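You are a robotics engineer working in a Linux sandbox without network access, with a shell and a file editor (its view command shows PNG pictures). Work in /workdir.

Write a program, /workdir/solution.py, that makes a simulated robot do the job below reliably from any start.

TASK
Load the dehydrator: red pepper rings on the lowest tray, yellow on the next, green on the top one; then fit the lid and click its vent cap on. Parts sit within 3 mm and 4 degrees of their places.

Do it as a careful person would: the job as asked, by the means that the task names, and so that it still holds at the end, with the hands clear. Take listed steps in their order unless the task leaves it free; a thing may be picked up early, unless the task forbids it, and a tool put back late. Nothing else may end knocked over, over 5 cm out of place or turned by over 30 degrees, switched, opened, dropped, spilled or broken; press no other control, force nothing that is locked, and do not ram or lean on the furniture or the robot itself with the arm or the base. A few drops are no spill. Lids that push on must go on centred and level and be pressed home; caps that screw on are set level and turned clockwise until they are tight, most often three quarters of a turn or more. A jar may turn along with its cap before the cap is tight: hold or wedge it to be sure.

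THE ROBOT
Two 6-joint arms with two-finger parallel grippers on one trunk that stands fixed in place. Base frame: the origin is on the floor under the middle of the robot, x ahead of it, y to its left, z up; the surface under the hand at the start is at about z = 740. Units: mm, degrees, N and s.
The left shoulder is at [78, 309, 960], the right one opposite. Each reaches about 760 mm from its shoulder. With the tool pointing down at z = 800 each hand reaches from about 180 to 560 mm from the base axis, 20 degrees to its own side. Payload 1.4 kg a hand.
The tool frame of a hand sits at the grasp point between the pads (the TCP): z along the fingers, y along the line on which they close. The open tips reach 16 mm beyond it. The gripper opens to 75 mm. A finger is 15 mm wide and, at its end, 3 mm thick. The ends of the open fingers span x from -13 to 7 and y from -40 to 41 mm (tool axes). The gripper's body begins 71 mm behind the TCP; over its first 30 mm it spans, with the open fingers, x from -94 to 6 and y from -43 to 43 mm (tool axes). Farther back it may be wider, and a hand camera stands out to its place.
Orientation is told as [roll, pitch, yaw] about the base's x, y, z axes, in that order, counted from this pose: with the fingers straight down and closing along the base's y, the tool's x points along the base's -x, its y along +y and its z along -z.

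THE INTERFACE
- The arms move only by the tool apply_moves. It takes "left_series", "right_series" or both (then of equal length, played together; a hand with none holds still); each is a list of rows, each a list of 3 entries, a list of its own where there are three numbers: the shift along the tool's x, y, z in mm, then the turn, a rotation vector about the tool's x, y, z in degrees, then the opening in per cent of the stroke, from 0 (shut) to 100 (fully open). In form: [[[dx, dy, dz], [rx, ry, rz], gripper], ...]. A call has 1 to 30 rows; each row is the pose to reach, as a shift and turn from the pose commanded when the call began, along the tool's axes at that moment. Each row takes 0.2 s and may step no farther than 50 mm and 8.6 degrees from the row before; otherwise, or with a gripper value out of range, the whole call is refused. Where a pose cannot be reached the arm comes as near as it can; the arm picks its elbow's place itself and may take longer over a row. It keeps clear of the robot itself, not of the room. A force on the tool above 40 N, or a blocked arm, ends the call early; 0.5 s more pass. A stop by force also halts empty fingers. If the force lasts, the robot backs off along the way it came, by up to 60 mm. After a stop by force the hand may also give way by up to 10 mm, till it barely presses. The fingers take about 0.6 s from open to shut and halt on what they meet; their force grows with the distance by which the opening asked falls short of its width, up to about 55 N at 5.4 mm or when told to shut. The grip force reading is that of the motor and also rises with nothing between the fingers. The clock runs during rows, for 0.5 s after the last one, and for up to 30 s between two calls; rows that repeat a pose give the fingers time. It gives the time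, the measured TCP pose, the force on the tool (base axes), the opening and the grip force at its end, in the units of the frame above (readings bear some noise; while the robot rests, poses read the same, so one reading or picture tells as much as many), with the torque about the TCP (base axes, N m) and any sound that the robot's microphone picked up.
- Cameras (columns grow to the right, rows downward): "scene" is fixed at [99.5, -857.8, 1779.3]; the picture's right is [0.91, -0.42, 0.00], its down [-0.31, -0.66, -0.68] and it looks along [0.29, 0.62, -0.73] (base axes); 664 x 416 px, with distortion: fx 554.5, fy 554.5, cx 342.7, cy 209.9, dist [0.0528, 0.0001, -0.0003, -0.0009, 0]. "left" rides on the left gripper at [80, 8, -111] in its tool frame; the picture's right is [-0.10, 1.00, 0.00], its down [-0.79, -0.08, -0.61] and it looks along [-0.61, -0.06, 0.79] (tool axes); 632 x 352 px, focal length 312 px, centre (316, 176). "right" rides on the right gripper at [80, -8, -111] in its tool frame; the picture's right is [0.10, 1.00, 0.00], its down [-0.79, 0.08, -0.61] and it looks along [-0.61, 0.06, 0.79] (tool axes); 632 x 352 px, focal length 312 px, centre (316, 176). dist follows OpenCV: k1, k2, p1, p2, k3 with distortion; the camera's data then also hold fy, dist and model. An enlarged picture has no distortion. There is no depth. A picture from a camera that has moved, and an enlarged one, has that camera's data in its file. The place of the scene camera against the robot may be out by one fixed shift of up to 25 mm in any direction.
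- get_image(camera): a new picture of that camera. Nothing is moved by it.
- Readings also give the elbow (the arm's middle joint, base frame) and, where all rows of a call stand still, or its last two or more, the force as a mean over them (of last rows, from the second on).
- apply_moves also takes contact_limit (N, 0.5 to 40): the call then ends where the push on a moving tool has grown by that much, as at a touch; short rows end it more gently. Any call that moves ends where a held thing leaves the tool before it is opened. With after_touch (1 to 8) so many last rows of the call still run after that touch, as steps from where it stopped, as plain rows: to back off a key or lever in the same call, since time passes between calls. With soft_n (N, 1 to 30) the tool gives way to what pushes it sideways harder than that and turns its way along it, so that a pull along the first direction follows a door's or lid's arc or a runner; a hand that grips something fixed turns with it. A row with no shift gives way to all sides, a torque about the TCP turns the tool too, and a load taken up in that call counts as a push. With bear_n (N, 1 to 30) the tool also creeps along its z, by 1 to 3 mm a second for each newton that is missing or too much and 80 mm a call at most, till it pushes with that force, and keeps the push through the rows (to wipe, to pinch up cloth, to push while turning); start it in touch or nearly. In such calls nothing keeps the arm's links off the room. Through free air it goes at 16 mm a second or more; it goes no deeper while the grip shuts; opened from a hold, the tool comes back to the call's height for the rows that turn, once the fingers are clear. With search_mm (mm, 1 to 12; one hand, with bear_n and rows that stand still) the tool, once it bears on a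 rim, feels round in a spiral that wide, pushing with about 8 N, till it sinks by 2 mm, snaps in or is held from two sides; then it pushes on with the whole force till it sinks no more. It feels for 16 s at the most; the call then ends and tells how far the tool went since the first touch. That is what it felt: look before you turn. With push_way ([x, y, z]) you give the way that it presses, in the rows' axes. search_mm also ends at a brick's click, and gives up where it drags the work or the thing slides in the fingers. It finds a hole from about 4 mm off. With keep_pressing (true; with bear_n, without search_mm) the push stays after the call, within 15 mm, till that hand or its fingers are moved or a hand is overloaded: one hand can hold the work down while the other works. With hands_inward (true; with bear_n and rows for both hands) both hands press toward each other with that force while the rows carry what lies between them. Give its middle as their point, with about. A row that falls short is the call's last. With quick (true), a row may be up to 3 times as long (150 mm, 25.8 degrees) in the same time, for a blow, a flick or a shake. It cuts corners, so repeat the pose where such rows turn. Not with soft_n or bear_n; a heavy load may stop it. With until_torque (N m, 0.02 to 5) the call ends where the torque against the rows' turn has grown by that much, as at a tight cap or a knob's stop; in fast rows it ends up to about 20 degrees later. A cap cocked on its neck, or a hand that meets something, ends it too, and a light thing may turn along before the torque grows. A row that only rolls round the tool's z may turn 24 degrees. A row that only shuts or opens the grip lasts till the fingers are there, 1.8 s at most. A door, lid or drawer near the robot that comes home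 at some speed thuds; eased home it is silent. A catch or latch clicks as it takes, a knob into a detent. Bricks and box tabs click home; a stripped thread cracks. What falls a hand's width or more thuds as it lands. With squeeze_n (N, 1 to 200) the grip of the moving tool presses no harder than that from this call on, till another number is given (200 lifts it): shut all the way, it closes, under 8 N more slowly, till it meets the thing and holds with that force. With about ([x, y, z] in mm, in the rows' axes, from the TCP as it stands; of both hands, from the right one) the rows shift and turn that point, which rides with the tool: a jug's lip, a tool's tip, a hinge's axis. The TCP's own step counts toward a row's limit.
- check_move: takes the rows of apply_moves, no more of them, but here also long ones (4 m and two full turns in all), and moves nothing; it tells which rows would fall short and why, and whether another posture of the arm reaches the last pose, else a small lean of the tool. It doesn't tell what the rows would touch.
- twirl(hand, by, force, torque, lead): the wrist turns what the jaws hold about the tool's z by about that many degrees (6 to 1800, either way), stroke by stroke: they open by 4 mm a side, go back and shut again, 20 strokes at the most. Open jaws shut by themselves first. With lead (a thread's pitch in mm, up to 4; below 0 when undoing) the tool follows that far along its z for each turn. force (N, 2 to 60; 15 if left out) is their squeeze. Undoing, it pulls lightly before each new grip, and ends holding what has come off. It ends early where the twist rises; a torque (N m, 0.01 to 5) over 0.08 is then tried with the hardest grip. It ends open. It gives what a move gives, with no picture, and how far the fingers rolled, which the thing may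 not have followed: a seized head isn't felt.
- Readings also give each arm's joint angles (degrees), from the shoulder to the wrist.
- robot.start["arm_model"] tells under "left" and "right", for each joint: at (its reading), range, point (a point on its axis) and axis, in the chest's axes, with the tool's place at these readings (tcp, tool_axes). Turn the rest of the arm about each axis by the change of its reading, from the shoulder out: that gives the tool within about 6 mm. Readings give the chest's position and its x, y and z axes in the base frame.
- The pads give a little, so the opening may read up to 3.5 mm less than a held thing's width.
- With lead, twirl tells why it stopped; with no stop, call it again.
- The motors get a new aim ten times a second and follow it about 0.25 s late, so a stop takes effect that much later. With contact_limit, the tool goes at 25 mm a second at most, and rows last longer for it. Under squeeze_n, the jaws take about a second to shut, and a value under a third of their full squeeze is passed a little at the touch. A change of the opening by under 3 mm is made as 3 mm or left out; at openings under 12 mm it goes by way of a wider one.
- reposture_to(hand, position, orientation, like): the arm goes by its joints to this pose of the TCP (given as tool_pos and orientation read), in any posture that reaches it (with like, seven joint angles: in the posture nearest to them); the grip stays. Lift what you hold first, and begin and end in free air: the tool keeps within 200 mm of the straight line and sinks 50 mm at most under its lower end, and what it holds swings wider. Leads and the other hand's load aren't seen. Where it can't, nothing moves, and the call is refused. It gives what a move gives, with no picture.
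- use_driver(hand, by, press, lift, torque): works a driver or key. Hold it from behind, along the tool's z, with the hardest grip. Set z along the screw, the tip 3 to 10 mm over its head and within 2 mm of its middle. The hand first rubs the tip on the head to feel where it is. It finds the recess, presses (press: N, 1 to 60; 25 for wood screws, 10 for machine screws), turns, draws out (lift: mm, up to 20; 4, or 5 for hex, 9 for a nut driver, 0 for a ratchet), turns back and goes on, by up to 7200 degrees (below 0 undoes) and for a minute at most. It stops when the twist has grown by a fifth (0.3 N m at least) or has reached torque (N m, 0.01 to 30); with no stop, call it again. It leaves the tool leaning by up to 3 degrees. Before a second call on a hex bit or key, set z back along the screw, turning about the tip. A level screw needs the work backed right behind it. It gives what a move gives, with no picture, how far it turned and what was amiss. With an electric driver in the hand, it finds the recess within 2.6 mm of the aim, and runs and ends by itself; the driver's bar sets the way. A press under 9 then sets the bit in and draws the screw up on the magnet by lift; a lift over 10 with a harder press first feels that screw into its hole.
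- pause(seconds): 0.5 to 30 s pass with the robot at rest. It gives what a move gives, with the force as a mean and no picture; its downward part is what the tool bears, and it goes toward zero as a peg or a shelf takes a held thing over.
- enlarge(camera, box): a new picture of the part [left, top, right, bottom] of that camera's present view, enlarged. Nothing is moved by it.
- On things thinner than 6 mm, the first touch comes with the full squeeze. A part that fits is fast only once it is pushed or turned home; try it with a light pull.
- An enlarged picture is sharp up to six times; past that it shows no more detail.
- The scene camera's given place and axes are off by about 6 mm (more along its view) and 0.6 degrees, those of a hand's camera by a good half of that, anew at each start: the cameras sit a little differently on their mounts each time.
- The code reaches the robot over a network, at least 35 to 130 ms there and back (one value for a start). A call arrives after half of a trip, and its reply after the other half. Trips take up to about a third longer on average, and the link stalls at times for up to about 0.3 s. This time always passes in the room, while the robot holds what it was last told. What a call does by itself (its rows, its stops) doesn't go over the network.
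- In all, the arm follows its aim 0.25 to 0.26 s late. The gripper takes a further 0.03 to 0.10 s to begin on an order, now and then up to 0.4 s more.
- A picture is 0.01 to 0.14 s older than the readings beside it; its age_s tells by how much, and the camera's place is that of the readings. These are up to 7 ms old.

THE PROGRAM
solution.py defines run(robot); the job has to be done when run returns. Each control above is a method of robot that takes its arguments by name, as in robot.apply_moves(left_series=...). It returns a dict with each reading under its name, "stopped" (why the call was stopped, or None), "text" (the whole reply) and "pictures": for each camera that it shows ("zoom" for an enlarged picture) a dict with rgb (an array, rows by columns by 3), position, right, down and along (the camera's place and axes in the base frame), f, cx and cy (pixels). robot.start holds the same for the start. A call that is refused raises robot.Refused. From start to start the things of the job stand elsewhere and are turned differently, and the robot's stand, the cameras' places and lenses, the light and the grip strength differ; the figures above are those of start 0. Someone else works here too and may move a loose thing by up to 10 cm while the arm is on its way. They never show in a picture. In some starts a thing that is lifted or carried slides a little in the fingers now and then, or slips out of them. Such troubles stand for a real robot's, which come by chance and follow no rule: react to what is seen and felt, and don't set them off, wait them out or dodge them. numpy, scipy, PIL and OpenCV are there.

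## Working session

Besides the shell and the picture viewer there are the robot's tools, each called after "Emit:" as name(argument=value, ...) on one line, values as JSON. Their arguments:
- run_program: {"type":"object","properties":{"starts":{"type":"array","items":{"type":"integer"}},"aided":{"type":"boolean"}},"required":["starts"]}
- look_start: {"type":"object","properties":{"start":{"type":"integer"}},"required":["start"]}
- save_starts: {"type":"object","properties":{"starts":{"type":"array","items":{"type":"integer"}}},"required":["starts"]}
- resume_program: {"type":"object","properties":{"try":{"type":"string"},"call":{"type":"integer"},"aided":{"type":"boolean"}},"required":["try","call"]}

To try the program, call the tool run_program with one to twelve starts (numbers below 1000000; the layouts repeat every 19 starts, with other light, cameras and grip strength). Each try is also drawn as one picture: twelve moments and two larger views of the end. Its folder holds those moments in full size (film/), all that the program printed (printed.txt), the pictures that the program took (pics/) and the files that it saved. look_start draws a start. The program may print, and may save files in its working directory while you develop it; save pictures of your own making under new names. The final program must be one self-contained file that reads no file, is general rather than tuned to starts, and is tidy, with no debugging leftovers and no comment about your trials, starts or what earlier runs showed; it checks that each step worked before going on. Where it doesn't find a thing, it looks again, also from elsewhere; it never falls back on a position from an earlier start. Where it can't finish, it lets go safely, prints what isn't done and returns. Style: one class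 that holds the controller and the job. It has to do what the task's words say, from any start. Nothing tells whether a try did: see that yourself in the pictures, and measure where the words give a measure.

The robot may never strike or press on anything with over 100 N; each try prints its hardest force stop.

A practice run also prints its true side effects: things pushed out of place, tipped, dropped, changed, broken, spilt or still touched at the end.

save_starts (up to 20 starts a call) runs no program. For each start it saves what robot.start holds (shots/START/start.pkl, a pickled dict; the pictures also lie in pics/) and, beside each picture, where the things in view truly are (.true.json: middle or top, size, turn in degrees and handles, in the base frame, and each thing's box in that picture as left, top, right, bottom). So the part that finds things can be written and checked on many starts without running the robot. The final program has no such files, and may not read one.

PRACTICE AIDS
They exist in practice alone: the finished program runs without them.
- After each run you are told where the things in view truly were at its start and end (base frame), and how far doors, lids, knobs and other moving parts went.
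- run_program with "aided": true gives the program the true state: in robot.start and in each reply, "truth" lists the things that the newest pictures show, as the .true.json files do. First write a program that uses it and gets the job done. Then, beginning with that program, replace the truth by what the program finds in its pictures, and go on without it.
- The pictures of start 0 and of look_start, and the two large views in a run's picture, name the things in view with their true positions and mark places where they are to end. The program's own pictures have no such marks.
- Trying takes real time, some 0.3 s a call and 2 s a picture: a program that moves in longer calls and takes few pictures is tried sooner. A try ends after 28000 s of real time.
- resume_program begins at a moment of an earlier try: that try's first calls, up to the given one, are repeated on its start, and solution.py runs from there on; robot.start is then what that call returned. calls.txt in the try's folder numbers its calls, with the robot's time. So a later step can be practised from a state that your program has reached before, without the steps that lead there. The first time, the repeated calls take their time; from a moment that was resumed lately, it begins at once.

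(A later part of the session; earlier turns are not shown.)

```bash
cd /workdir; cat src/i_hand.py src/j_job.py src/z_run.py
```

```text
    # ---------------------------------------------------------------- taking and putting

    def has_hold(self, arm):
        return abs(arm.opening - WIDTH[arm.held.kind]) < 9

    def carried(self, arm):
        pos, rot = self.pose(arm)
        return Record(kind=arm.held.kind, pos=pos + rot @ arm.held.pos, rot=rot @ arm.held.rot)

    def hold(self, arm, thing):
        pos, rot = self.pose(arm)
        arm.held = Record(kind=thing.kind, pos=(thing.pos - pos) @ rot, rot=rot.T @ thing.rot)

    @staticmethod
    def is_edge_on(view, thing):
        """Whether the camera is too low to tell the thing's place."""
        return (view.pos - thing.pos) @ thing.rot[:, 2] < 18

    def refit_held(self, arm, view):
        """Measures how the thing sits in the fingers, in which it may have slid or swung; tells whether it is there."""
        if not self.has_hold(arm):
            return False
        thing, small = self.carried(arm), RADIUS[arm.held.kind] < 50
        if self.is_edge_on(view, thing):
            return True
        turns = np.arange(-15, 16, 5) * DEG if small else (0.0,)
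        fits = [thing] if self.refit(view, thing, 6, (5, 6 * DEG), turns) else []
        if not fits or thing.match < 0.58:
            slides = np.array(list(itertools.product(np.arange(-10, 11, 1.5), [0], np.arange(-3, 12, 1.5), range(-36, 37, 6 if small else 2))))
            slid = self.best_pose(view, self.carried(arm), slides[:, :3] @ view.tool.T, np.outer(slides[:, 3] * DEG, view.tool[:, 1]))
            fits += [slid] if self.refit(view, slid, 3, (5, 6 * DEG), turns) else []
        if fits:
            self.hold(arm, max(fits, key=lambda fit: fit.match))
        return bool(fits)

    def take(self, arm, thing, grip):
        """Grips a thing and lifts it; tells whether the hand has it."""
        def above(height):
            return thing.pos + thing.rot @ grip.pos + height * UP, thing.rot @ grip.rot

        rule = GRIPS[thing.kind]
        self.use(arm)
        arm.grip = rule.opening
        self.travel(arm, self.inverse(arm, *above(HOVER), LEAST_BEND))
        for height in (15, 0):
            view = self.look(arm)
            if not (self.is_edge_on(view, thing) or self.refit(view, thing)) or not self.move_to(arm, *above(height)):
                self.rise(arm)
                return False
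        self.settle(arm, *above(0), (0.4, 0.4, 0.7, 15, 15, 15), tries=4)
        self.set_grip(arm, 0, squeeze_n=rule.squeeze)
        self.hold(arm, thing)
        self.forget(thing)
        self.rise(arm)
        if self.refit_held(arm, self.look(arm)):
            return True
        self.set_aside(arm)
        return False

    def tool_for(self, arm, target, height):
        """The tool pose that holds the thing so high over the target."""
        rot = target.rot @ arm.held.rot.T
        return target.pos + height * UP - rot @ arm.held.pos, rot

    def let_go(self, arm):
        """Opens the fingers and draws them off upward; the thing is loose again."""
        thing, arm.held = self.carried(arm), None
        thing.placed, thing.range = False, 0.0
        self.set_grip(arm, arm.opening + 12)
        self.things.append(thing)
        self.rise(arm)
        return thing

    def carry_to(self, arm, target):
        """Brings the held thing over the target; tells whether it is still held."""
        self.travel(arm, self.inverse(arm, *self.tool_for(arm, target, HOVER), LEAST_BEND))
        return self.refit_held(arm, self.look(arm))

    def set_down(self, arm, spot):
        """Sets the held thing on a spot of the table; tells whether it got there."""
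        spot = self.handiest(arm, spot)
        if spot is None:
            return False
        self.carry_to(arm, spot)
        if self.has_hold(arm):
            self.move_to(arm, *self.tool_for(arm, spot, 8))
            self.move_to(arm, *self.tool_for(arm, spot, -2), learning=0)
        if self.has_hold(arm):
            self.let_go(arm)
        return arm.held is None

    def set_aside(self, arm):
        """Empties the hand: sets down what it holds on a free spot, or looks for what it has lost."""
        kind, here = arm.held.kind, self.pose(arm)[0]
        for spot in self.free_spots(kind, here):
            if not self.has_hold(arm) or self.set_down(arm, spot):
                break
        if arm.held and self.has_hold(arm):
            raise Trouble(f'there is no room to set down the {kind}')
        if arm.held:
            arm.held, here = None, np.r_[self.pose(arm)[0][:2], BOARD_Z]
            self.set_grip(arm, STROKE)
            view = self.look_at(arm, here, 360)
            if view:
                self.note(view, here, 250)
                self.note_top(view, COLOURS if kind in COLOURS else [kind])

    def guide(self, arm, target, height):
        """Brings a ring or the cap to that height over its place by pictures of both; tells whether it got there."""
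        weights = (1.5, 1.5, 0.4, 40, 40, 30) if target.kind == 'cap' else (1, 1, 0.5, 8, 8, 55)
        for more in (9, 0, 0, 0, 0):
            shift = self.refit_stack(self.look(arm))
            if shift is None or not self.refit_held(arm, self.look(arm, self.carried(arm).pos, 34)):
                return False
            target.pos = target.pos + shift
            pose = self.tool_for(arm, target, height + more)
            if self.pose(arm)[0][2] > pose[0][2] + 5:
                self.move_to(arm, *pose)
            elif not self.settle(arm, *pose, weights, arm.held.pos, 3) and not more:
                break
        return self.has_hold(arm)

    def click_on(self, arm, target):
        """Slides the cap over the lid's tube and presses it down, harder each time, till it is heard to snap."""
        self.snapped = False
        for _ in range(4):
            if not self.guide(arm, target, ENGAGE['cap'] + 4):
                return False
            self.move_to(arm, *self.tool_for(arm, target, 5), learning=0)
            if not self.refit_held(arm, self.look(arm, self.carried(arm).pos, 34)):
                return False
            if self.carried(arm).pos[2] - target.pos[2] < ENGAGE['cap'] - 3.5:
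                self.move_to(arm, *self.tool_for(arm, target, 0), learning=0)
                for force in PRESS_FORCES:
                    if not self.snapped:
                        self.read(self.robot.apply_moves(**{arm.name + '_series': [[[0, 0, 0], [0, 0, 0], 0]] * 10},
                                                         bear_n=force, push_way=(-UP @ self.pose(arm)[1]).tolist()))
                self.relax(arm)
            if self.snapped:
                return True
            self.move_to(arm, *self.tool_for(arm, target, ENGAGE['cap'] + 12), learning=0)
        return False

    def seat(self, arm, target):
        """Lowers a tray or the lid till its foot drops into the rim, trying the likeliest places in turn.

        Where it stays on the rim, it leans toward the right place."""
        places = np.array([(x, y, 0) for x in np.arange(-8, 8.1, 0.5) for y in np.arange(-8, 8.1, 0.5)])
        odds = -0.5 * (places ** 2).sum(1) / 2.2 ** 2
        for _ in range(12):
            there = Record(pos=target.pos + places[odds.argmax()], rot=target.rot)
            pose = self.tool_for(arm, there, ENGAGE[target.kind] + 3.5)
            self.move_to(arm, *pose)
            self.settle(arm, *pose, (1.5, 1.5, 0.4, 70, 70, 20), arm.held.pos)
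            tried = self.carried(arm).pos - target.pos
            self.move_to(arm, *self.tool_for(arm, there, -2), learning=0)
            if not self.refit_held(arm, self.look(arm)):
                return False
            thing = self.carried(arm)
            if self.is_seated(thing, target):
                return True
            odds += np.tanh((places - tried)[:, :2] @ thing.rot[:2, 2] / (2 * DEG)) - 3 * np.exp(-(self.gap(places, tried) / 1.6) ** 2)
            self.rise(arm, 8)
        return False

    def nudge(self, arm, shift):
        """Shifts the top of the stack within its play: the fingers shut on it about the place where it should be."""
        top = self.stack[-1]
        offsets, rots = self.grips(top.kind)
        offsets, rots = offsets @ top.rot.T + shift + (GRIPS[top.kind].depth - NUDGE_DEPTH) * UP, top.rot @ rots
        askew = abs(np.cross(rots[..., 1], shift / np.linalg.norm(shift))[..., 2])
        cost = self.pose_costs(arm, top.pos + offsets, rots, GRIPS[top.kind].opening, []) + 12 * askew
        best = np.unravel_index(cost.argmin(), cost.shape)
        if cost[best] == np.inf:
            return
        offset, rot, arm.grip = offsets[best], rots[best], GRIPS[top.kind].opening
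        self.travel(arm, self.inverse(arm, top.pos + offset + HOVER * UP, rot, LEAST_BEND))
        for height in (12, 0, 0, 0, 0):
            if self.refit_stack(self.look(arm)) is None:
                break
            goal = top.pos + offset + height * UP
            if self.pose(arm)[0][2] > goal[2] + 6:
                self.move_to(arm, goal, rot)
            elif not self.settle(arm, goal, rot, (1.8, 1.8, 0.45, 10, 10, 10), tries=3) and not height:
                self.set_grip(arm, 0, squeeze_n=RING_GRIP.squeeze)
                self.set_grip(arm, GRIPS[top.kind].opening)
                break
        self.rise(arm)

    def drag(self, thing, plan):
        """Draws a thing over the table with the tips of the shut fingers, and looks where it has got to."""
        arm, press = plan.arm, DRAGS[thing.kind][2] * UP
        self.use(arm)
        arm.grip = 0.0
        self.travel(arm, self.inverse(arm, thing.pos + plan.start + HOVER * UP, plan.rot, LEAST_BEND))
        for height in (26, 4):
            if not plan.blind and not self.refit(self.look(arm), thing):
                self.rise(arm)
                return
            self.move_to(arm, thing.pos + plan.start + height * UP, plan.rot)
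        self.settle(arm, thing.pos + plan.start + 4 * UP, plan.rot, (0.25, 0.25, 0.3, 5, 5, 5), tries=3)
        path, last = thing.pos + plan.start + plan.path, plan.path[-1] - plan.path[-2]
        for point in (*path, path[-1] + 0.7 * last, path[-1] + 0.2 * last):
            self.move_to(arm, point - press, plan.rot, learning=0)
        thing.pos = thing.pos + plan.path[-1]
        self.rise(arm)
        arm.grip = STROKE
        self.inspect(arm, thing)

    # ---------------------------------------------------------------- the job

    def prepare(self):
        """Calibrates both arms and finds all things."""
        for arm in self.arms:
            self.relax(arm)
        self.base = self.search_base()
        self.base.placed = True
        self.things = [self.base]
        for arm in self.arms:
            if not self.calibrate(arm) and not self.calibrate(arm):
                raise Trouble(f'the {arm.name} arm could not be calibrated')
        self.stack, self.card_foot = [self.base], self.base.pos[0] + 170
        self.survey()
        self.turn_base()

    def relay(self, thing):
        """Brings a thing into the left arm's easy reach, or nearer to it; tells whether there was a way."""
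        for planner in (self.plan_relay, self.plan_drag)[:1 + (thing.kind in DRAGS)]:
            plan = min(filter(None, (planner(arm, thing) for arm in self.arms)), key=lambda plan: plan.cost, default=None)
            if plan is None:
                continue
            plan = self.inspect(plan.arm, thing) and planner(plan.arm, thing)
            if plan and planner == self.plan_drag:
                self.drag(thing, plan)
            elif plan and self.take(plan.arm, thing, plan) and not self.set_down(plan.arm, plan.target):
                self.set_aside(plan.arm)
            if plan is not None:
                return True
        return False

    def choose(self, things, targets):
        """The handiest grip by which the left arm can bring one of the things to one of the targets."""
        choices = [Record(thing=thing, target=target, **vars(self.best_grip(self.left, thing, target)))
                   for thing, target in itertools.product(things, targets)]
        return min(choices, key=lambda choice: choice.cost)

    def fetch(self, kind, targets):
        """Takes a thing of the kind into the left hand, relaying it if need be, and carries it over a target.

        Returns that target, or None if a step failed; the hand is then empty."""
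        arm = self.left
        for _ in range(5):
            if not self.search(kind, 1):
                raise Trouble(f'a {NAMES[kind]} was not found')
            things = list(filter(self.is_on_top, self.loose(kind))) or self.loose(kind)
            choice = self.choose(things, targets)
            if choice.cost < HANDY or not any(map(self.relay, sorted(things, key=lambda thing: self.gap(thing.pos, arm.axis)))):
                break
        else:
            return None
        on_top = self.is_on_top(choice.thing)
        if not (on_top or self.inspect(arm, choice.thing)):
            return None
        choice = self.choose([choice.thing], targets)
        if choice.cost == np.inf or not (on_top or kind in COLOURS or self.rehearse(choice)) or not self.take(arm, choice.thing, choice):
            return None
        target = self.handiest(arm, choice.target)
        if target and self.carry_to(arm, target):
            return target
        self.set_aside(arm)
        return None

    def rehearse(self, choice):
        """Measures the dehydrator from just over the pose in which the hand will fit a part that hides it."""
        arm, target = self.left, choice.target
        arm.held = Record(kind=target.kind, pos=-choice.pos @ choice.rot, rot=choice.rot.T)
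        target, arm.grip = self.handiest(arm, target), STROKE
        pose, arm.held = self.tool_for(arm, target, 15), None
        self.travel(arm, self.inverse(arm, pose[0] + HOVER * UP, pose[1], LEAST_BEND))
        if self.refit_stack(self.look(arm)) is not None:
            self.move_to(arm, *pose)
        shift = self.refit_stack(self.look(arm))
        self.rise(arm)
        choice.target.pos = self.place_on_top(target.kind).pos
        return shift is not None

    def centre_top(self):
        """Nudges the top of the stack onto the base's axis if it is off."""
        self.measure_drift()
        for _ in range(3):
            if np.linalg.norm(self.drift) > MOST_DRIFT:
                self.nudge(self.left, -self.drift)
                self.measure_drift()

    def add_part(self, kind):
        """Fits a tray, the lid or the cap onto the stack."""
        fit = self.click_on if kind == 'cap' else self.seat
        for _ in range(10):
            if self.check_part(kind):
                return self.centre_top()
            self.clear_base()
            if self.gauge is None:
                self.measure_drift()
            target = self.fetch(kind, [self.place_on_top(kind)])
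            if target and fit(self.left, target):
                self.let_go(self.left)
            elif target:
                self.set_aside(self.left)
        raise Trouble(f'the {NAMES[kind]} could not be fitted')

    def add_rings(self, colour):
        """Lays four rings of the colour on the top tray, and again where one is off its place."""
        for _ in range(20):
            empty = self.check_rings(colour)
            if not empty:
                return self.centre_top()
            target = self.fetch(colour, empty)
            if target and self.guide(self.left, target, 3):
                self.let_go(self.left)
            elif target:
                self.set_aside(self.left)
        raise Trouble(f'the {colour} rings could not all be laid')

    def clear_base(self):
        """Moves the rings that have strayed onto the stack, and the small things that the full stack would put out of reach."""
        tall = Record(kind='base', pos=self.base.pos + (3 * RISE['tray'] + 5) * UP, rot=np.eye(3), placed=True)
        for _ in range(8):
            strays = list(filter(self.is_on_top, self.loose(*COLOURS)))
            beside = [thing for thing in self.loose(*COLOURS, 'cap') if 100 < self.gap(thing.pos, tall.pos) < 320]
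            self.things, self.stack = self.things + [tall], self.stack + [tall]
            cut_off = [thing for thing in beside if min(self.best_grip(arm, thing).cost for arm in self.arms) > EASY]
            self.forget(self.stack.pop())
            if not any(map(self.relay, strays + cut_off)):
                return

    def work(self):
        """Does the steps in their order; where one fails, lets go and tells what is left."""
        steps = [('find the parts', self.prepare)]
        for colour in COLOURS:
            steps += [(f'fit the tray for the {colour} rings', partial(self.add_part, 'tray')),
                      (f'lay the {colour} rings', partial(self.add_rings, colour))]
        steps += [('fit the lid', partial(self.add_part, 'lid')), ('click the vent cap on', partial(self.add_part, 'cap'))]
        try:
            while steps:
                steps[0][1]()
                del steps[0]
        except (Trouble, self.robot.Refused) as trouble:
            print(f'Stopped: {trouble}. Not done: ' + '; '.join(name for name, _ in steps) + '.')
        for arm in self.arms:
            self.withdraw(arm)

    def withdraw(self, arm):
        """Sets down what the hand still holds and takes it out of the way."""
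        try:
            if arm.held:
                self.set_aside(arm)
            self.park(arm)
        except (Trouble, self.robot.Refused) as trouble:
            print(f'The {arm.name} hand could not be cleared: {trouble}.')


def run(robot):
    DehydratorJob(robot).work()
```

```bash
cd /workdir; cat src/e_cal.py src/e_cal2.py src/f_track.py; cat dev/dbg.py dev/full.py dev/lg.sh
```

```text
    # ---------------------------------------------------------------- calibration

    def find_fingertips(self, views):
        """Pixels of the open fingers' front corners, from pictures with different backgrounds."""
        view, tips = views[0], []
        brightest = np.sort([v.grey for v in views], axis=0)[-2:].mean(0)
        for side, part in zip((-1, 1), self.gripper_parts(STROKE, 0.0)[1::3]):
            tip = self.project(view, view.tcp + view.tool @ (FINGERTIP * (1, side, 1)))
            shape = np.ones((4 * 37, 4 * 41), 'f4')
            corners = self.project(view, view.tcp + part @ view.tool.T) - tip + (20.5, 12.5)
            cv2.fillConvexPoly(shape, cv2.convexHull(np.round(4 * corners - 0.5).astype('i4')), 0)
            left, top = np.round(tip - (60, 52)).astype(int)
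            region = brightest[top:top + 117, left:left + 121]
            region = np.minimum(region, np.percentile(region, 3) + 60)
            score = cv2.matchTemplate(cv2.resize(region, None, fx=4, fy=4), shape, cv2.TM_CCOEFF_NORMED)
            row, column, best = next(self.peaks(score, 1, 1))
            if best < 0.8:
                return None
            tips.append((left + 20 + column / 4, top + 12 + row / 4))
        return np.array(tips)

    def adjust(self, arm):
        """Fits the arm's errors to its sights of the base and of its fingertips; returns the worst miss.

        The right arm is also shifted so that it sees the base where the left one does."""
        def misses(errors):
            views = [self.place_camera(view, errors) for view in arm.sights]
            places = np.array([view.pos + view.rot @ view.target for view in views])
            middle = np.r_[places[:, :2].mean(0), TABLE_Z + HEIGHT['base']]
            leans = np.array([view.rot[:2] @ view.normal for view in views])
            tips = views[0].tcp + (FINGERTIP * [(1, -1, 1), (1, 1, 1)]) @ views[0].tool.T
            tips = np.zeros(4) if arm.tips is None else (self.project(views[0], tips) - arm.tips).ravel()
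            shift = arm.shift + (self.base.pos - middle) * (arm is self.right)
            return np.r_[(places - middle).ravel(), leans.ravel() / (0.2 * DEG), tips / 0.4, errors / ERROR_SPREAD, shift / 5]

        result = least_squares(misses, arm.errors, x_scale=ERROR_SPREAD)
        shift = 5 * result.fun[-3:] * (1, 1, 0)
        arm.errors, arm.axis, arm.shift = result.x, arm.axis - arm.shift + shift, shift
        for view in arm.sights:
            self.place_camera(view)
        return abs(result.fun[:3 * len(arm.sights)]).max()

    def search_base(self):
        for patch in sorted(PATCHES[:9], key=lambda patch: self.gap(patch, self.left.axis + (420, 0, 0))):
            view = self.look_at(self.left, patch + 50 * UP, 380)
            base = view and self.find_base(view, patch + 50 * UP, 220)
            if base:
                return base
        raise Trouble('the base was not found')

    def calibrate(self, arm):
        """Looks at the base from many sides to learn where the hand and its camera truly are."""
        views, target = [], self.base.pos
        for aim in CALIBRATION_VIEWS[arm.name]:
            view = self.look_at(arm, target, *aim)
            base = view and self.find_base(view, target, 150)
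            if base:
                view.target, view.normal = (base.pos - view.pos) @ view.rot, base.rot[:, 2] @ view.rot
                views.append(view)
        if len(views) < 5:
            return False
        rim = self.outlines['base'][:120, :3] * 0.985
        colour = np.vstack([self.sample(view.rgb, self.project(view, view.pos + view.rot @ view.target + rim)) for view in views])
        colour = colour[(colour.max(1) < 245) & (colour.min(1) > 60)].mean(0)
        arm.white = (arm.white * colour.mean() / colour).astype('f4')
        arm.sights, arm.tips = views, self.find_fingertips(views)
        worst = self.adjust(arm)
        if arm is self.left:
            self.base.pos, self.base.rot = np.mean([view.pos + view.rot @ view.target for view in views], 0), np.eye(3)
        return worst < 6

    # ---------------------------------------------------------------- keeping track of things

    def inside_board(self, point):
        """How far inside the cutting board's outline the point is (below 0: outside)."""
        return -1e3 if self.board is None else cv2.pointPolygonTest(self.board, (float(point[0]), float(point[1])), True)

    def inside_table(self, point):
        return min(*(point[:2] - self.table[0]), *(self.table[1] - point[:2]))

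    def floor(self, point):
        return BOARD_Z if self.inside_board(point) > 0 else TABLE_Z

    def floor_map(self, views, images, centre, half):
        """A plan of what the images show on a level, each place taken from the nearest views."""
        total = count = 0
        for view, image in zip(views, images):
            plan, seen, cells = self.plan_view(self.hiding(view, self.stack), image, centre, half, 4)
            weight = seen * (400 / np.linalg.norm(cells - view.pos, axis=2)) ** 6
            total, count = total + weight * plan, count + weight
        return total / (count + 1e-6), cells

    def map_table(self, views):
        """Finds the board, which is the largest patch of light wood, the table's edges and the card's foot."""
        tints = [self.tints(view.rgb) for view in views]
        light, cells = self.floor_map(views, [tint.board * (1 - tint.pepper) for tint in tints], np.array([450, 0, BOARD_Z]), 450)
        _, patches, sizes, _ = cv2.connectedComponentsWithStats(cv2.morphologyEx((light > 0.5).astype('u1'), cv2.MORPH_OPEN, np.ones((5, 5))))
        if len(sizes) > 1 and sizes[1:, 4].max() > 1000:
            self.board = cv2.boxPoints(cv2.minAreaRect(cells[patches == 1 + sizes[1:, 4].argmax(), :2].astype('f4')))
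        grey, cells = self.floor_map(views, [tint.grey - 0.45 for tint in tints], np.r_[self.base.pos[:2], TABLE_Z], 700)
        xs, ys, wood = cells[0, :, 0], cells[:, 0, 1], grey < 0
        self.table = np.array([line[share > 0.35 * share.max()][[0, -1]] for line, share in ((xs, wood.mean(0)), (ys, wood.mean(1)))]).T
        covered = ((grey > 0)[abs(ys - self.base.pos[1]) < 112].mean(0) > 0.6) & (xs > self.base.pos[0] + RADIUS['base'] + 10)
        self.card_foot = xs[covered.argmax()] - 5

    def hiding(self, view, things):
        """A copy of the view in which what these things cover counts as not in sight."""
        free, circle = view.free.copy(), self.turn(2, np.arange(0, 360, 12) * DEG)[:, :, 0]
        for thing in things:
            edges = np.vstack([(RADIUS[thing.kind] + 1) * circle - depth * UP for depth in (0, HEIGHT[thing.kind])])
            corners = np.clip(self.project(view, thing.pos + edges @ thing.rot.T), -9999, 9999)
            cv2.fillConvexPoly(free, cv2.convexHull(corners.astype('i4')), 0)
        return Record(**{**vars(view), 'free': free})

    def loose(self, *kinds):
        return [thing for thing in self.things if thing.kind in kinds and not thing.placed]

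    def forget(self, thing):
        self.things = [other for other in self.things if other is not thing]

    def note(self, view, centre, half, kinds=LOOSE, nearest_wins=False):
        """Brings the list of loose things up to date with a picture; returns those that it shows."""
        shown = []
        for found in self.discover(self.hiding(view, self.stack), np.r_[centre[:2], (TABLE_Z + BOARD_Z) / 2], half, kinds):
            found.placed, found.range = False, np.linalg.norm(found.pos - view.pos) ** 2 / (view.pos - found.pos)[2] / found.shown
            alike = COLOURS if found.kind in COLOURS else ('tray', 'lid') if found.kind != 'cap' else ('cap',)
            known = min(self.loose(*alike), key=lambda thing: self.gap(thing.pos, found.pos), default=None)
            if known is None or self.gap(known.pos, found.pos) > 1.4 * RADIUS[found.kind]:
                known = found
                self.things.append(found)
            elif found.kind == 'lid' != known.kind or nearest_wins and found.range > known.range:
                continue
            vars(known).update(vars(found))
            shown.append(known)
        return shown

    def nearer_arm(self, point):
        return self.left if point[1] > 100 else self.right

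    def survey(self):
        """Looks over the whole table for the board and the loose things."""
        views = [self.look_at(self.nearer_arm(patch), patch, 360) for patch in PATCHES[::-1]]
        self.map_table([view for view in views if view])
        for view, patch in zip(views, PATCHES[::-1]):
            if view:
                self.note(view, patch, 250, nearest_wins=True)
        for kind in LOOSE:
            self.search(kind, COUNT[kind])

    def search(self, kind, count):
        """Looks from ever new sides, first at the stack and near it, till so many loose things of the kind are known."""
        for turn in (35, -35) if len(self.stack) > 1 else ():
            if len(self.loose(kind)) < count:
                self.note_top(self.overview(300, turn), COLOURS if kind in COLOURS else [kind])
        for turn, patch in itertools.product((30, -30, 5), sorted(PATCHES, key=lambda patch: self.gap(patch, self.base.pos))):
            view = len(self.loose(kind)) < count and self.look_at(self.nearer_arm(patch), patch, 330, turn)
            if view:
                self.note(view, patch, 250)
        return len(self.loose(kind)) >= count

    def inspect(self, arm, thing):
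        """Looks closely at a loose thing and its neighbours; forgets it if it is seen to be no longer there."""
        missed = False
        for turn, distance in ((0, 150), (25, 260)):
            view = self.look_at(arm, thing.pos, distance + 2 * RADIUS[thing.kind], turn)
            if view and (self.refit(view, thing) if self.is_on_top(thing) else
                         any(thing is other for other in self.note(view, thing.pos, 140))):
                return True
            missed |= bool(view)
        if missed:
            self.forget(thing)
        return not missed



# ======== development only
import pickle, time, os
from PIL import Image
np.set_printoptions(precision=2, suppress=True, linewidth=200)
LOG = open('log.txt', 'w')
def say(*a): print(*a, file=LOG, flush=True)
def kind_of(t):
    n = t['name']; return ([k for k in COUNT if k in n.split()[-1] or (k in COLOURS and n.startswith(k))] + [''])[0]
class Spy:
    limit = 1350
    def __init__(s, r, n=0): s.r = r; s.start = r.start; s.Refused = r.Refused; s.n = n; s.pics = 0; s.last = r.start; s.truth = r.start.get('truth'); s.time = 0
    def __getattr__(s, k):
        f = getattr(s.r, k)
        def call(**kw):
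            s.n += 1; out = f(**kw); s.last = out; s.time = out.get('time_s', s.time)
            if out.get('truth'): s.truth = out['truth']
            if s.n == s.limit: raise Trouble('call limit')
            for a in ('left', 'right'):
                F = np.linalg.norm(out.get(a + '_wrist_force', 0))
                if F > 22 and k == 'apply_moves' and a + '_series' in kw: say('    force', s.n, a, np.array(out[a + '_wrist_force']), 'joints', out.get(a + '_joint angles'))
            if out.get('stopped'): say('  !! STOPPED', s.n, k, out['stopped'])
            extra = [l for l in out.get('text', '').split('\n') if l.strip() and not l.startswith(('left_', 'right_', 'chest', 'time', 'head pan'))]
            if k in ('apply_moves', 'pause') and (ALLTEXT or any(w in out.get('text', '') for w in ('as far as', 'sound', 'heard', 'click', 'thud'))): say('  !! TEXT', s.n, k, extra)
            return out
        return call
class Dbg(DehydratorJob):
    tag = ''
    def __init__(self, robot, state=None):
        if state is None: super().__init__(Spy(robot)); return
        d = pickle.loads(state); self.snapped = False; self.gauge = None; self.drift = np.zeros(3); self.table = np.array([[170, -340], [860, 870.]]); vars(self).update(d); self.robot = Spy(robot, d['ncall'])
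        self.outlines = {kind: self.outline(kind) for kind in COUNT}
    def checkpoint(self, name):
        keep = [a.sights for a in self.arms]
        for a in self.arms: a.sights = [0] * len(a.sights)
        pickle.dump({**{k: v for k, v in vars(self).items() if k not in ('robot', 'outlines')}, 'ncall': self.robot.n}, open('ck_%s.pkl' % name, 'wb'))
        for a, k in zip(self.arms, keep): a.sights = k
        say('CHECKPOINT', name, 'call', self.robot.n, 'time', self.robot.time)
    def view_of(self, arm, picture):
        v = super().view_of(arm, picture); r = self.robot; r.pics += 1; v.id = r.pics
        pickle.dump(dict(pic={k: x for k, x in picture.items() if k != 'rgb'}, png=cv2.imencode('.png', picture['rgb'])[1],
                         arm=Record(**{k: x for k, x in vars(arm).items() if k not in ('sights',)}), nsights=len(arm.sights),
                         things=self.things, stack=self.stack, board=self.board,
                         truth=r.last.get('truth'), tag=self.tag, call=r.n), open('v%03d.pkl' % r.pics, 'wb'))
        return v
    def true(self, kind, near):
        c = [t for t in (self.robot.truth or []) if kind_of(t) == kind]
        if not c: return None
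        t = min(c, key=lambda t: np.linalg.norm(np.array(t['centre']) + HEIGHT[kind] / 2 * UP - near))
        return Record(pos=np.array(t['centre']) + HEIGHT[kind] / 2 * UP, yaw=t['yaw'], tilt=t['tilt'])
    def show(self, t):
        return '%s %s yaw %.1f lean %.1f' % (t.kind, t.pos.round(1), self.heading(self.level(t.rot)[:, 0]) / DEG, self.lean(t.rot) / DEG)
    def locate(self, view, thing, reach, *a, **k):
        f = super().locate(view, thing, reach, *a, **k); self.last_fit = f; return f
    def refit(self, view, thing, *a, **k):
        p0 = thing.pos; ok = super().refit(view, thing, *a, **k); f = self.last_fit; t = self.true(thing.kind, thing.pos)
        say('   refit v%d' % view.id, self.show(thing), 'd', (f.pos - p0).round(1), 'm %.2f s %.2f' % (f.match, f.shown), '' if ok else 'FAIL', t and ('| true %s %s %s' % (t.pos, t.yaw, t.tilt)) or '')
        return ok
    def settle(self, arm, pos, rot, *a, **k):
        n = self.robot.n; m = super().settle(arm, pos, rot, *a, **k)
        say('   settle', m, 'moves', (self.pose(arm)[0] - pos).round(1), (self.vector(self.pose(arm)[1] @ rot.T) / DEG).round(1)); return m
    def set_grip(self, arm, opening, **k):
        super().set_grip(arm, opening, **k); say('   grip', self.robot.n, opening, '->', arm.opening, self.robot.last.get(arm.name + '_grip_force'))
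    def follow(self, arm, path, pace=1.0, **kw):
        q0 = self.angles(arm); ok = super().follow(arm, path, pace, **kw)
        prev = path[-2] if len(path) > 1 else q0
        if VERBOSE or not ok: say('    mv', self.robot.n, arm.name[0], 'dq', ((path[-1] - prev) / DEG).round(1), 'err', (self.angles(arm) - path[-1]) / DEG, 'xyz', (self.pose(arm)[0] - self.forward(arm, path[-1])[0]).round(1), '' if ok else 'FAIL')
        return ok
def _trace(name):
    f = getattr(DehydratorJob, name)
    def g(self, *a, **k):
        say('>' + name, self.robot.n, *[self.show(x) if hasattr(x, 'kind') else getattr(x, 'name', x if isinstance(x, str) else 'cost %.1f tilt %.0f' % (x.cost, np.arccos(-x.rot[2, 2]) / DEG) if hasattr(x, 'cost') else '') for x in a])
        self.tag = name; r = f(self, *a, **k)
        if name in ('take', 'inspect', 'seat', 'guide', 'click_on', 'rehearse', 'relay', 'set_down', 'in_place') and not r: say('<' + name, 'FAILED')
        if name in ('add_part', 'add_rings', 'clear_base'): self.checkpoint('%d_%s' % (len(self.stack), name))
        if name == 'survey': self.checkpoint('survey'); say('table', self.table.ravel(), 'card', self.card_foot, 'board', self.board.round().ravel()); [say('  thing', self.show(t)) for t in self.things]
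        if name == 'measure_drift': t = self.true(self.stack[-1].kind, self.stack[-1].pos); b = self.true('base', self.base.pos); say('<drift', self.stack[-1].kind, self.drift[:2], t and b and (t.pos - b.pos)[:2])
        if name == 'check_rings': say('<check_rings empty', len(r))
        return r
    setattr(Dbg, name, g)
for _n in 'nudge measure_drift in_place take inspect seat guide click_on relay drag set_down set_aside check_rings check_part rehearse survey add_part add_rings clear_base'.split(): _trace(_n)
VERBOSE = False
ALLTEXT = False
STATE = None
def run(robot):
    x = Dbg(robot); x.work(); say('END', x.robot.n, x.robot.time, time.process_time())
#!/bin/bash
# brief log of unusual events: lg.sh RUN [max lines]
for d in /workdir/runs/$1*; do echo "=== $(basename $d) $(grep END $d/log.txt) $(head -c 200 $d/printed.txt)"
grep -E '^[<>]|!!|FAIL|force' $d/log.txt | grep -vE '^>(in_place|check_rings|guide|inspect|take|set_down|seat|rehearse|check_part|measure_drift|add_|clear_base|survey|click_on|nudge|relay)|^<check|^<drift|heard: snap' | cut -c1-150 | head -${2:-14}; done
```

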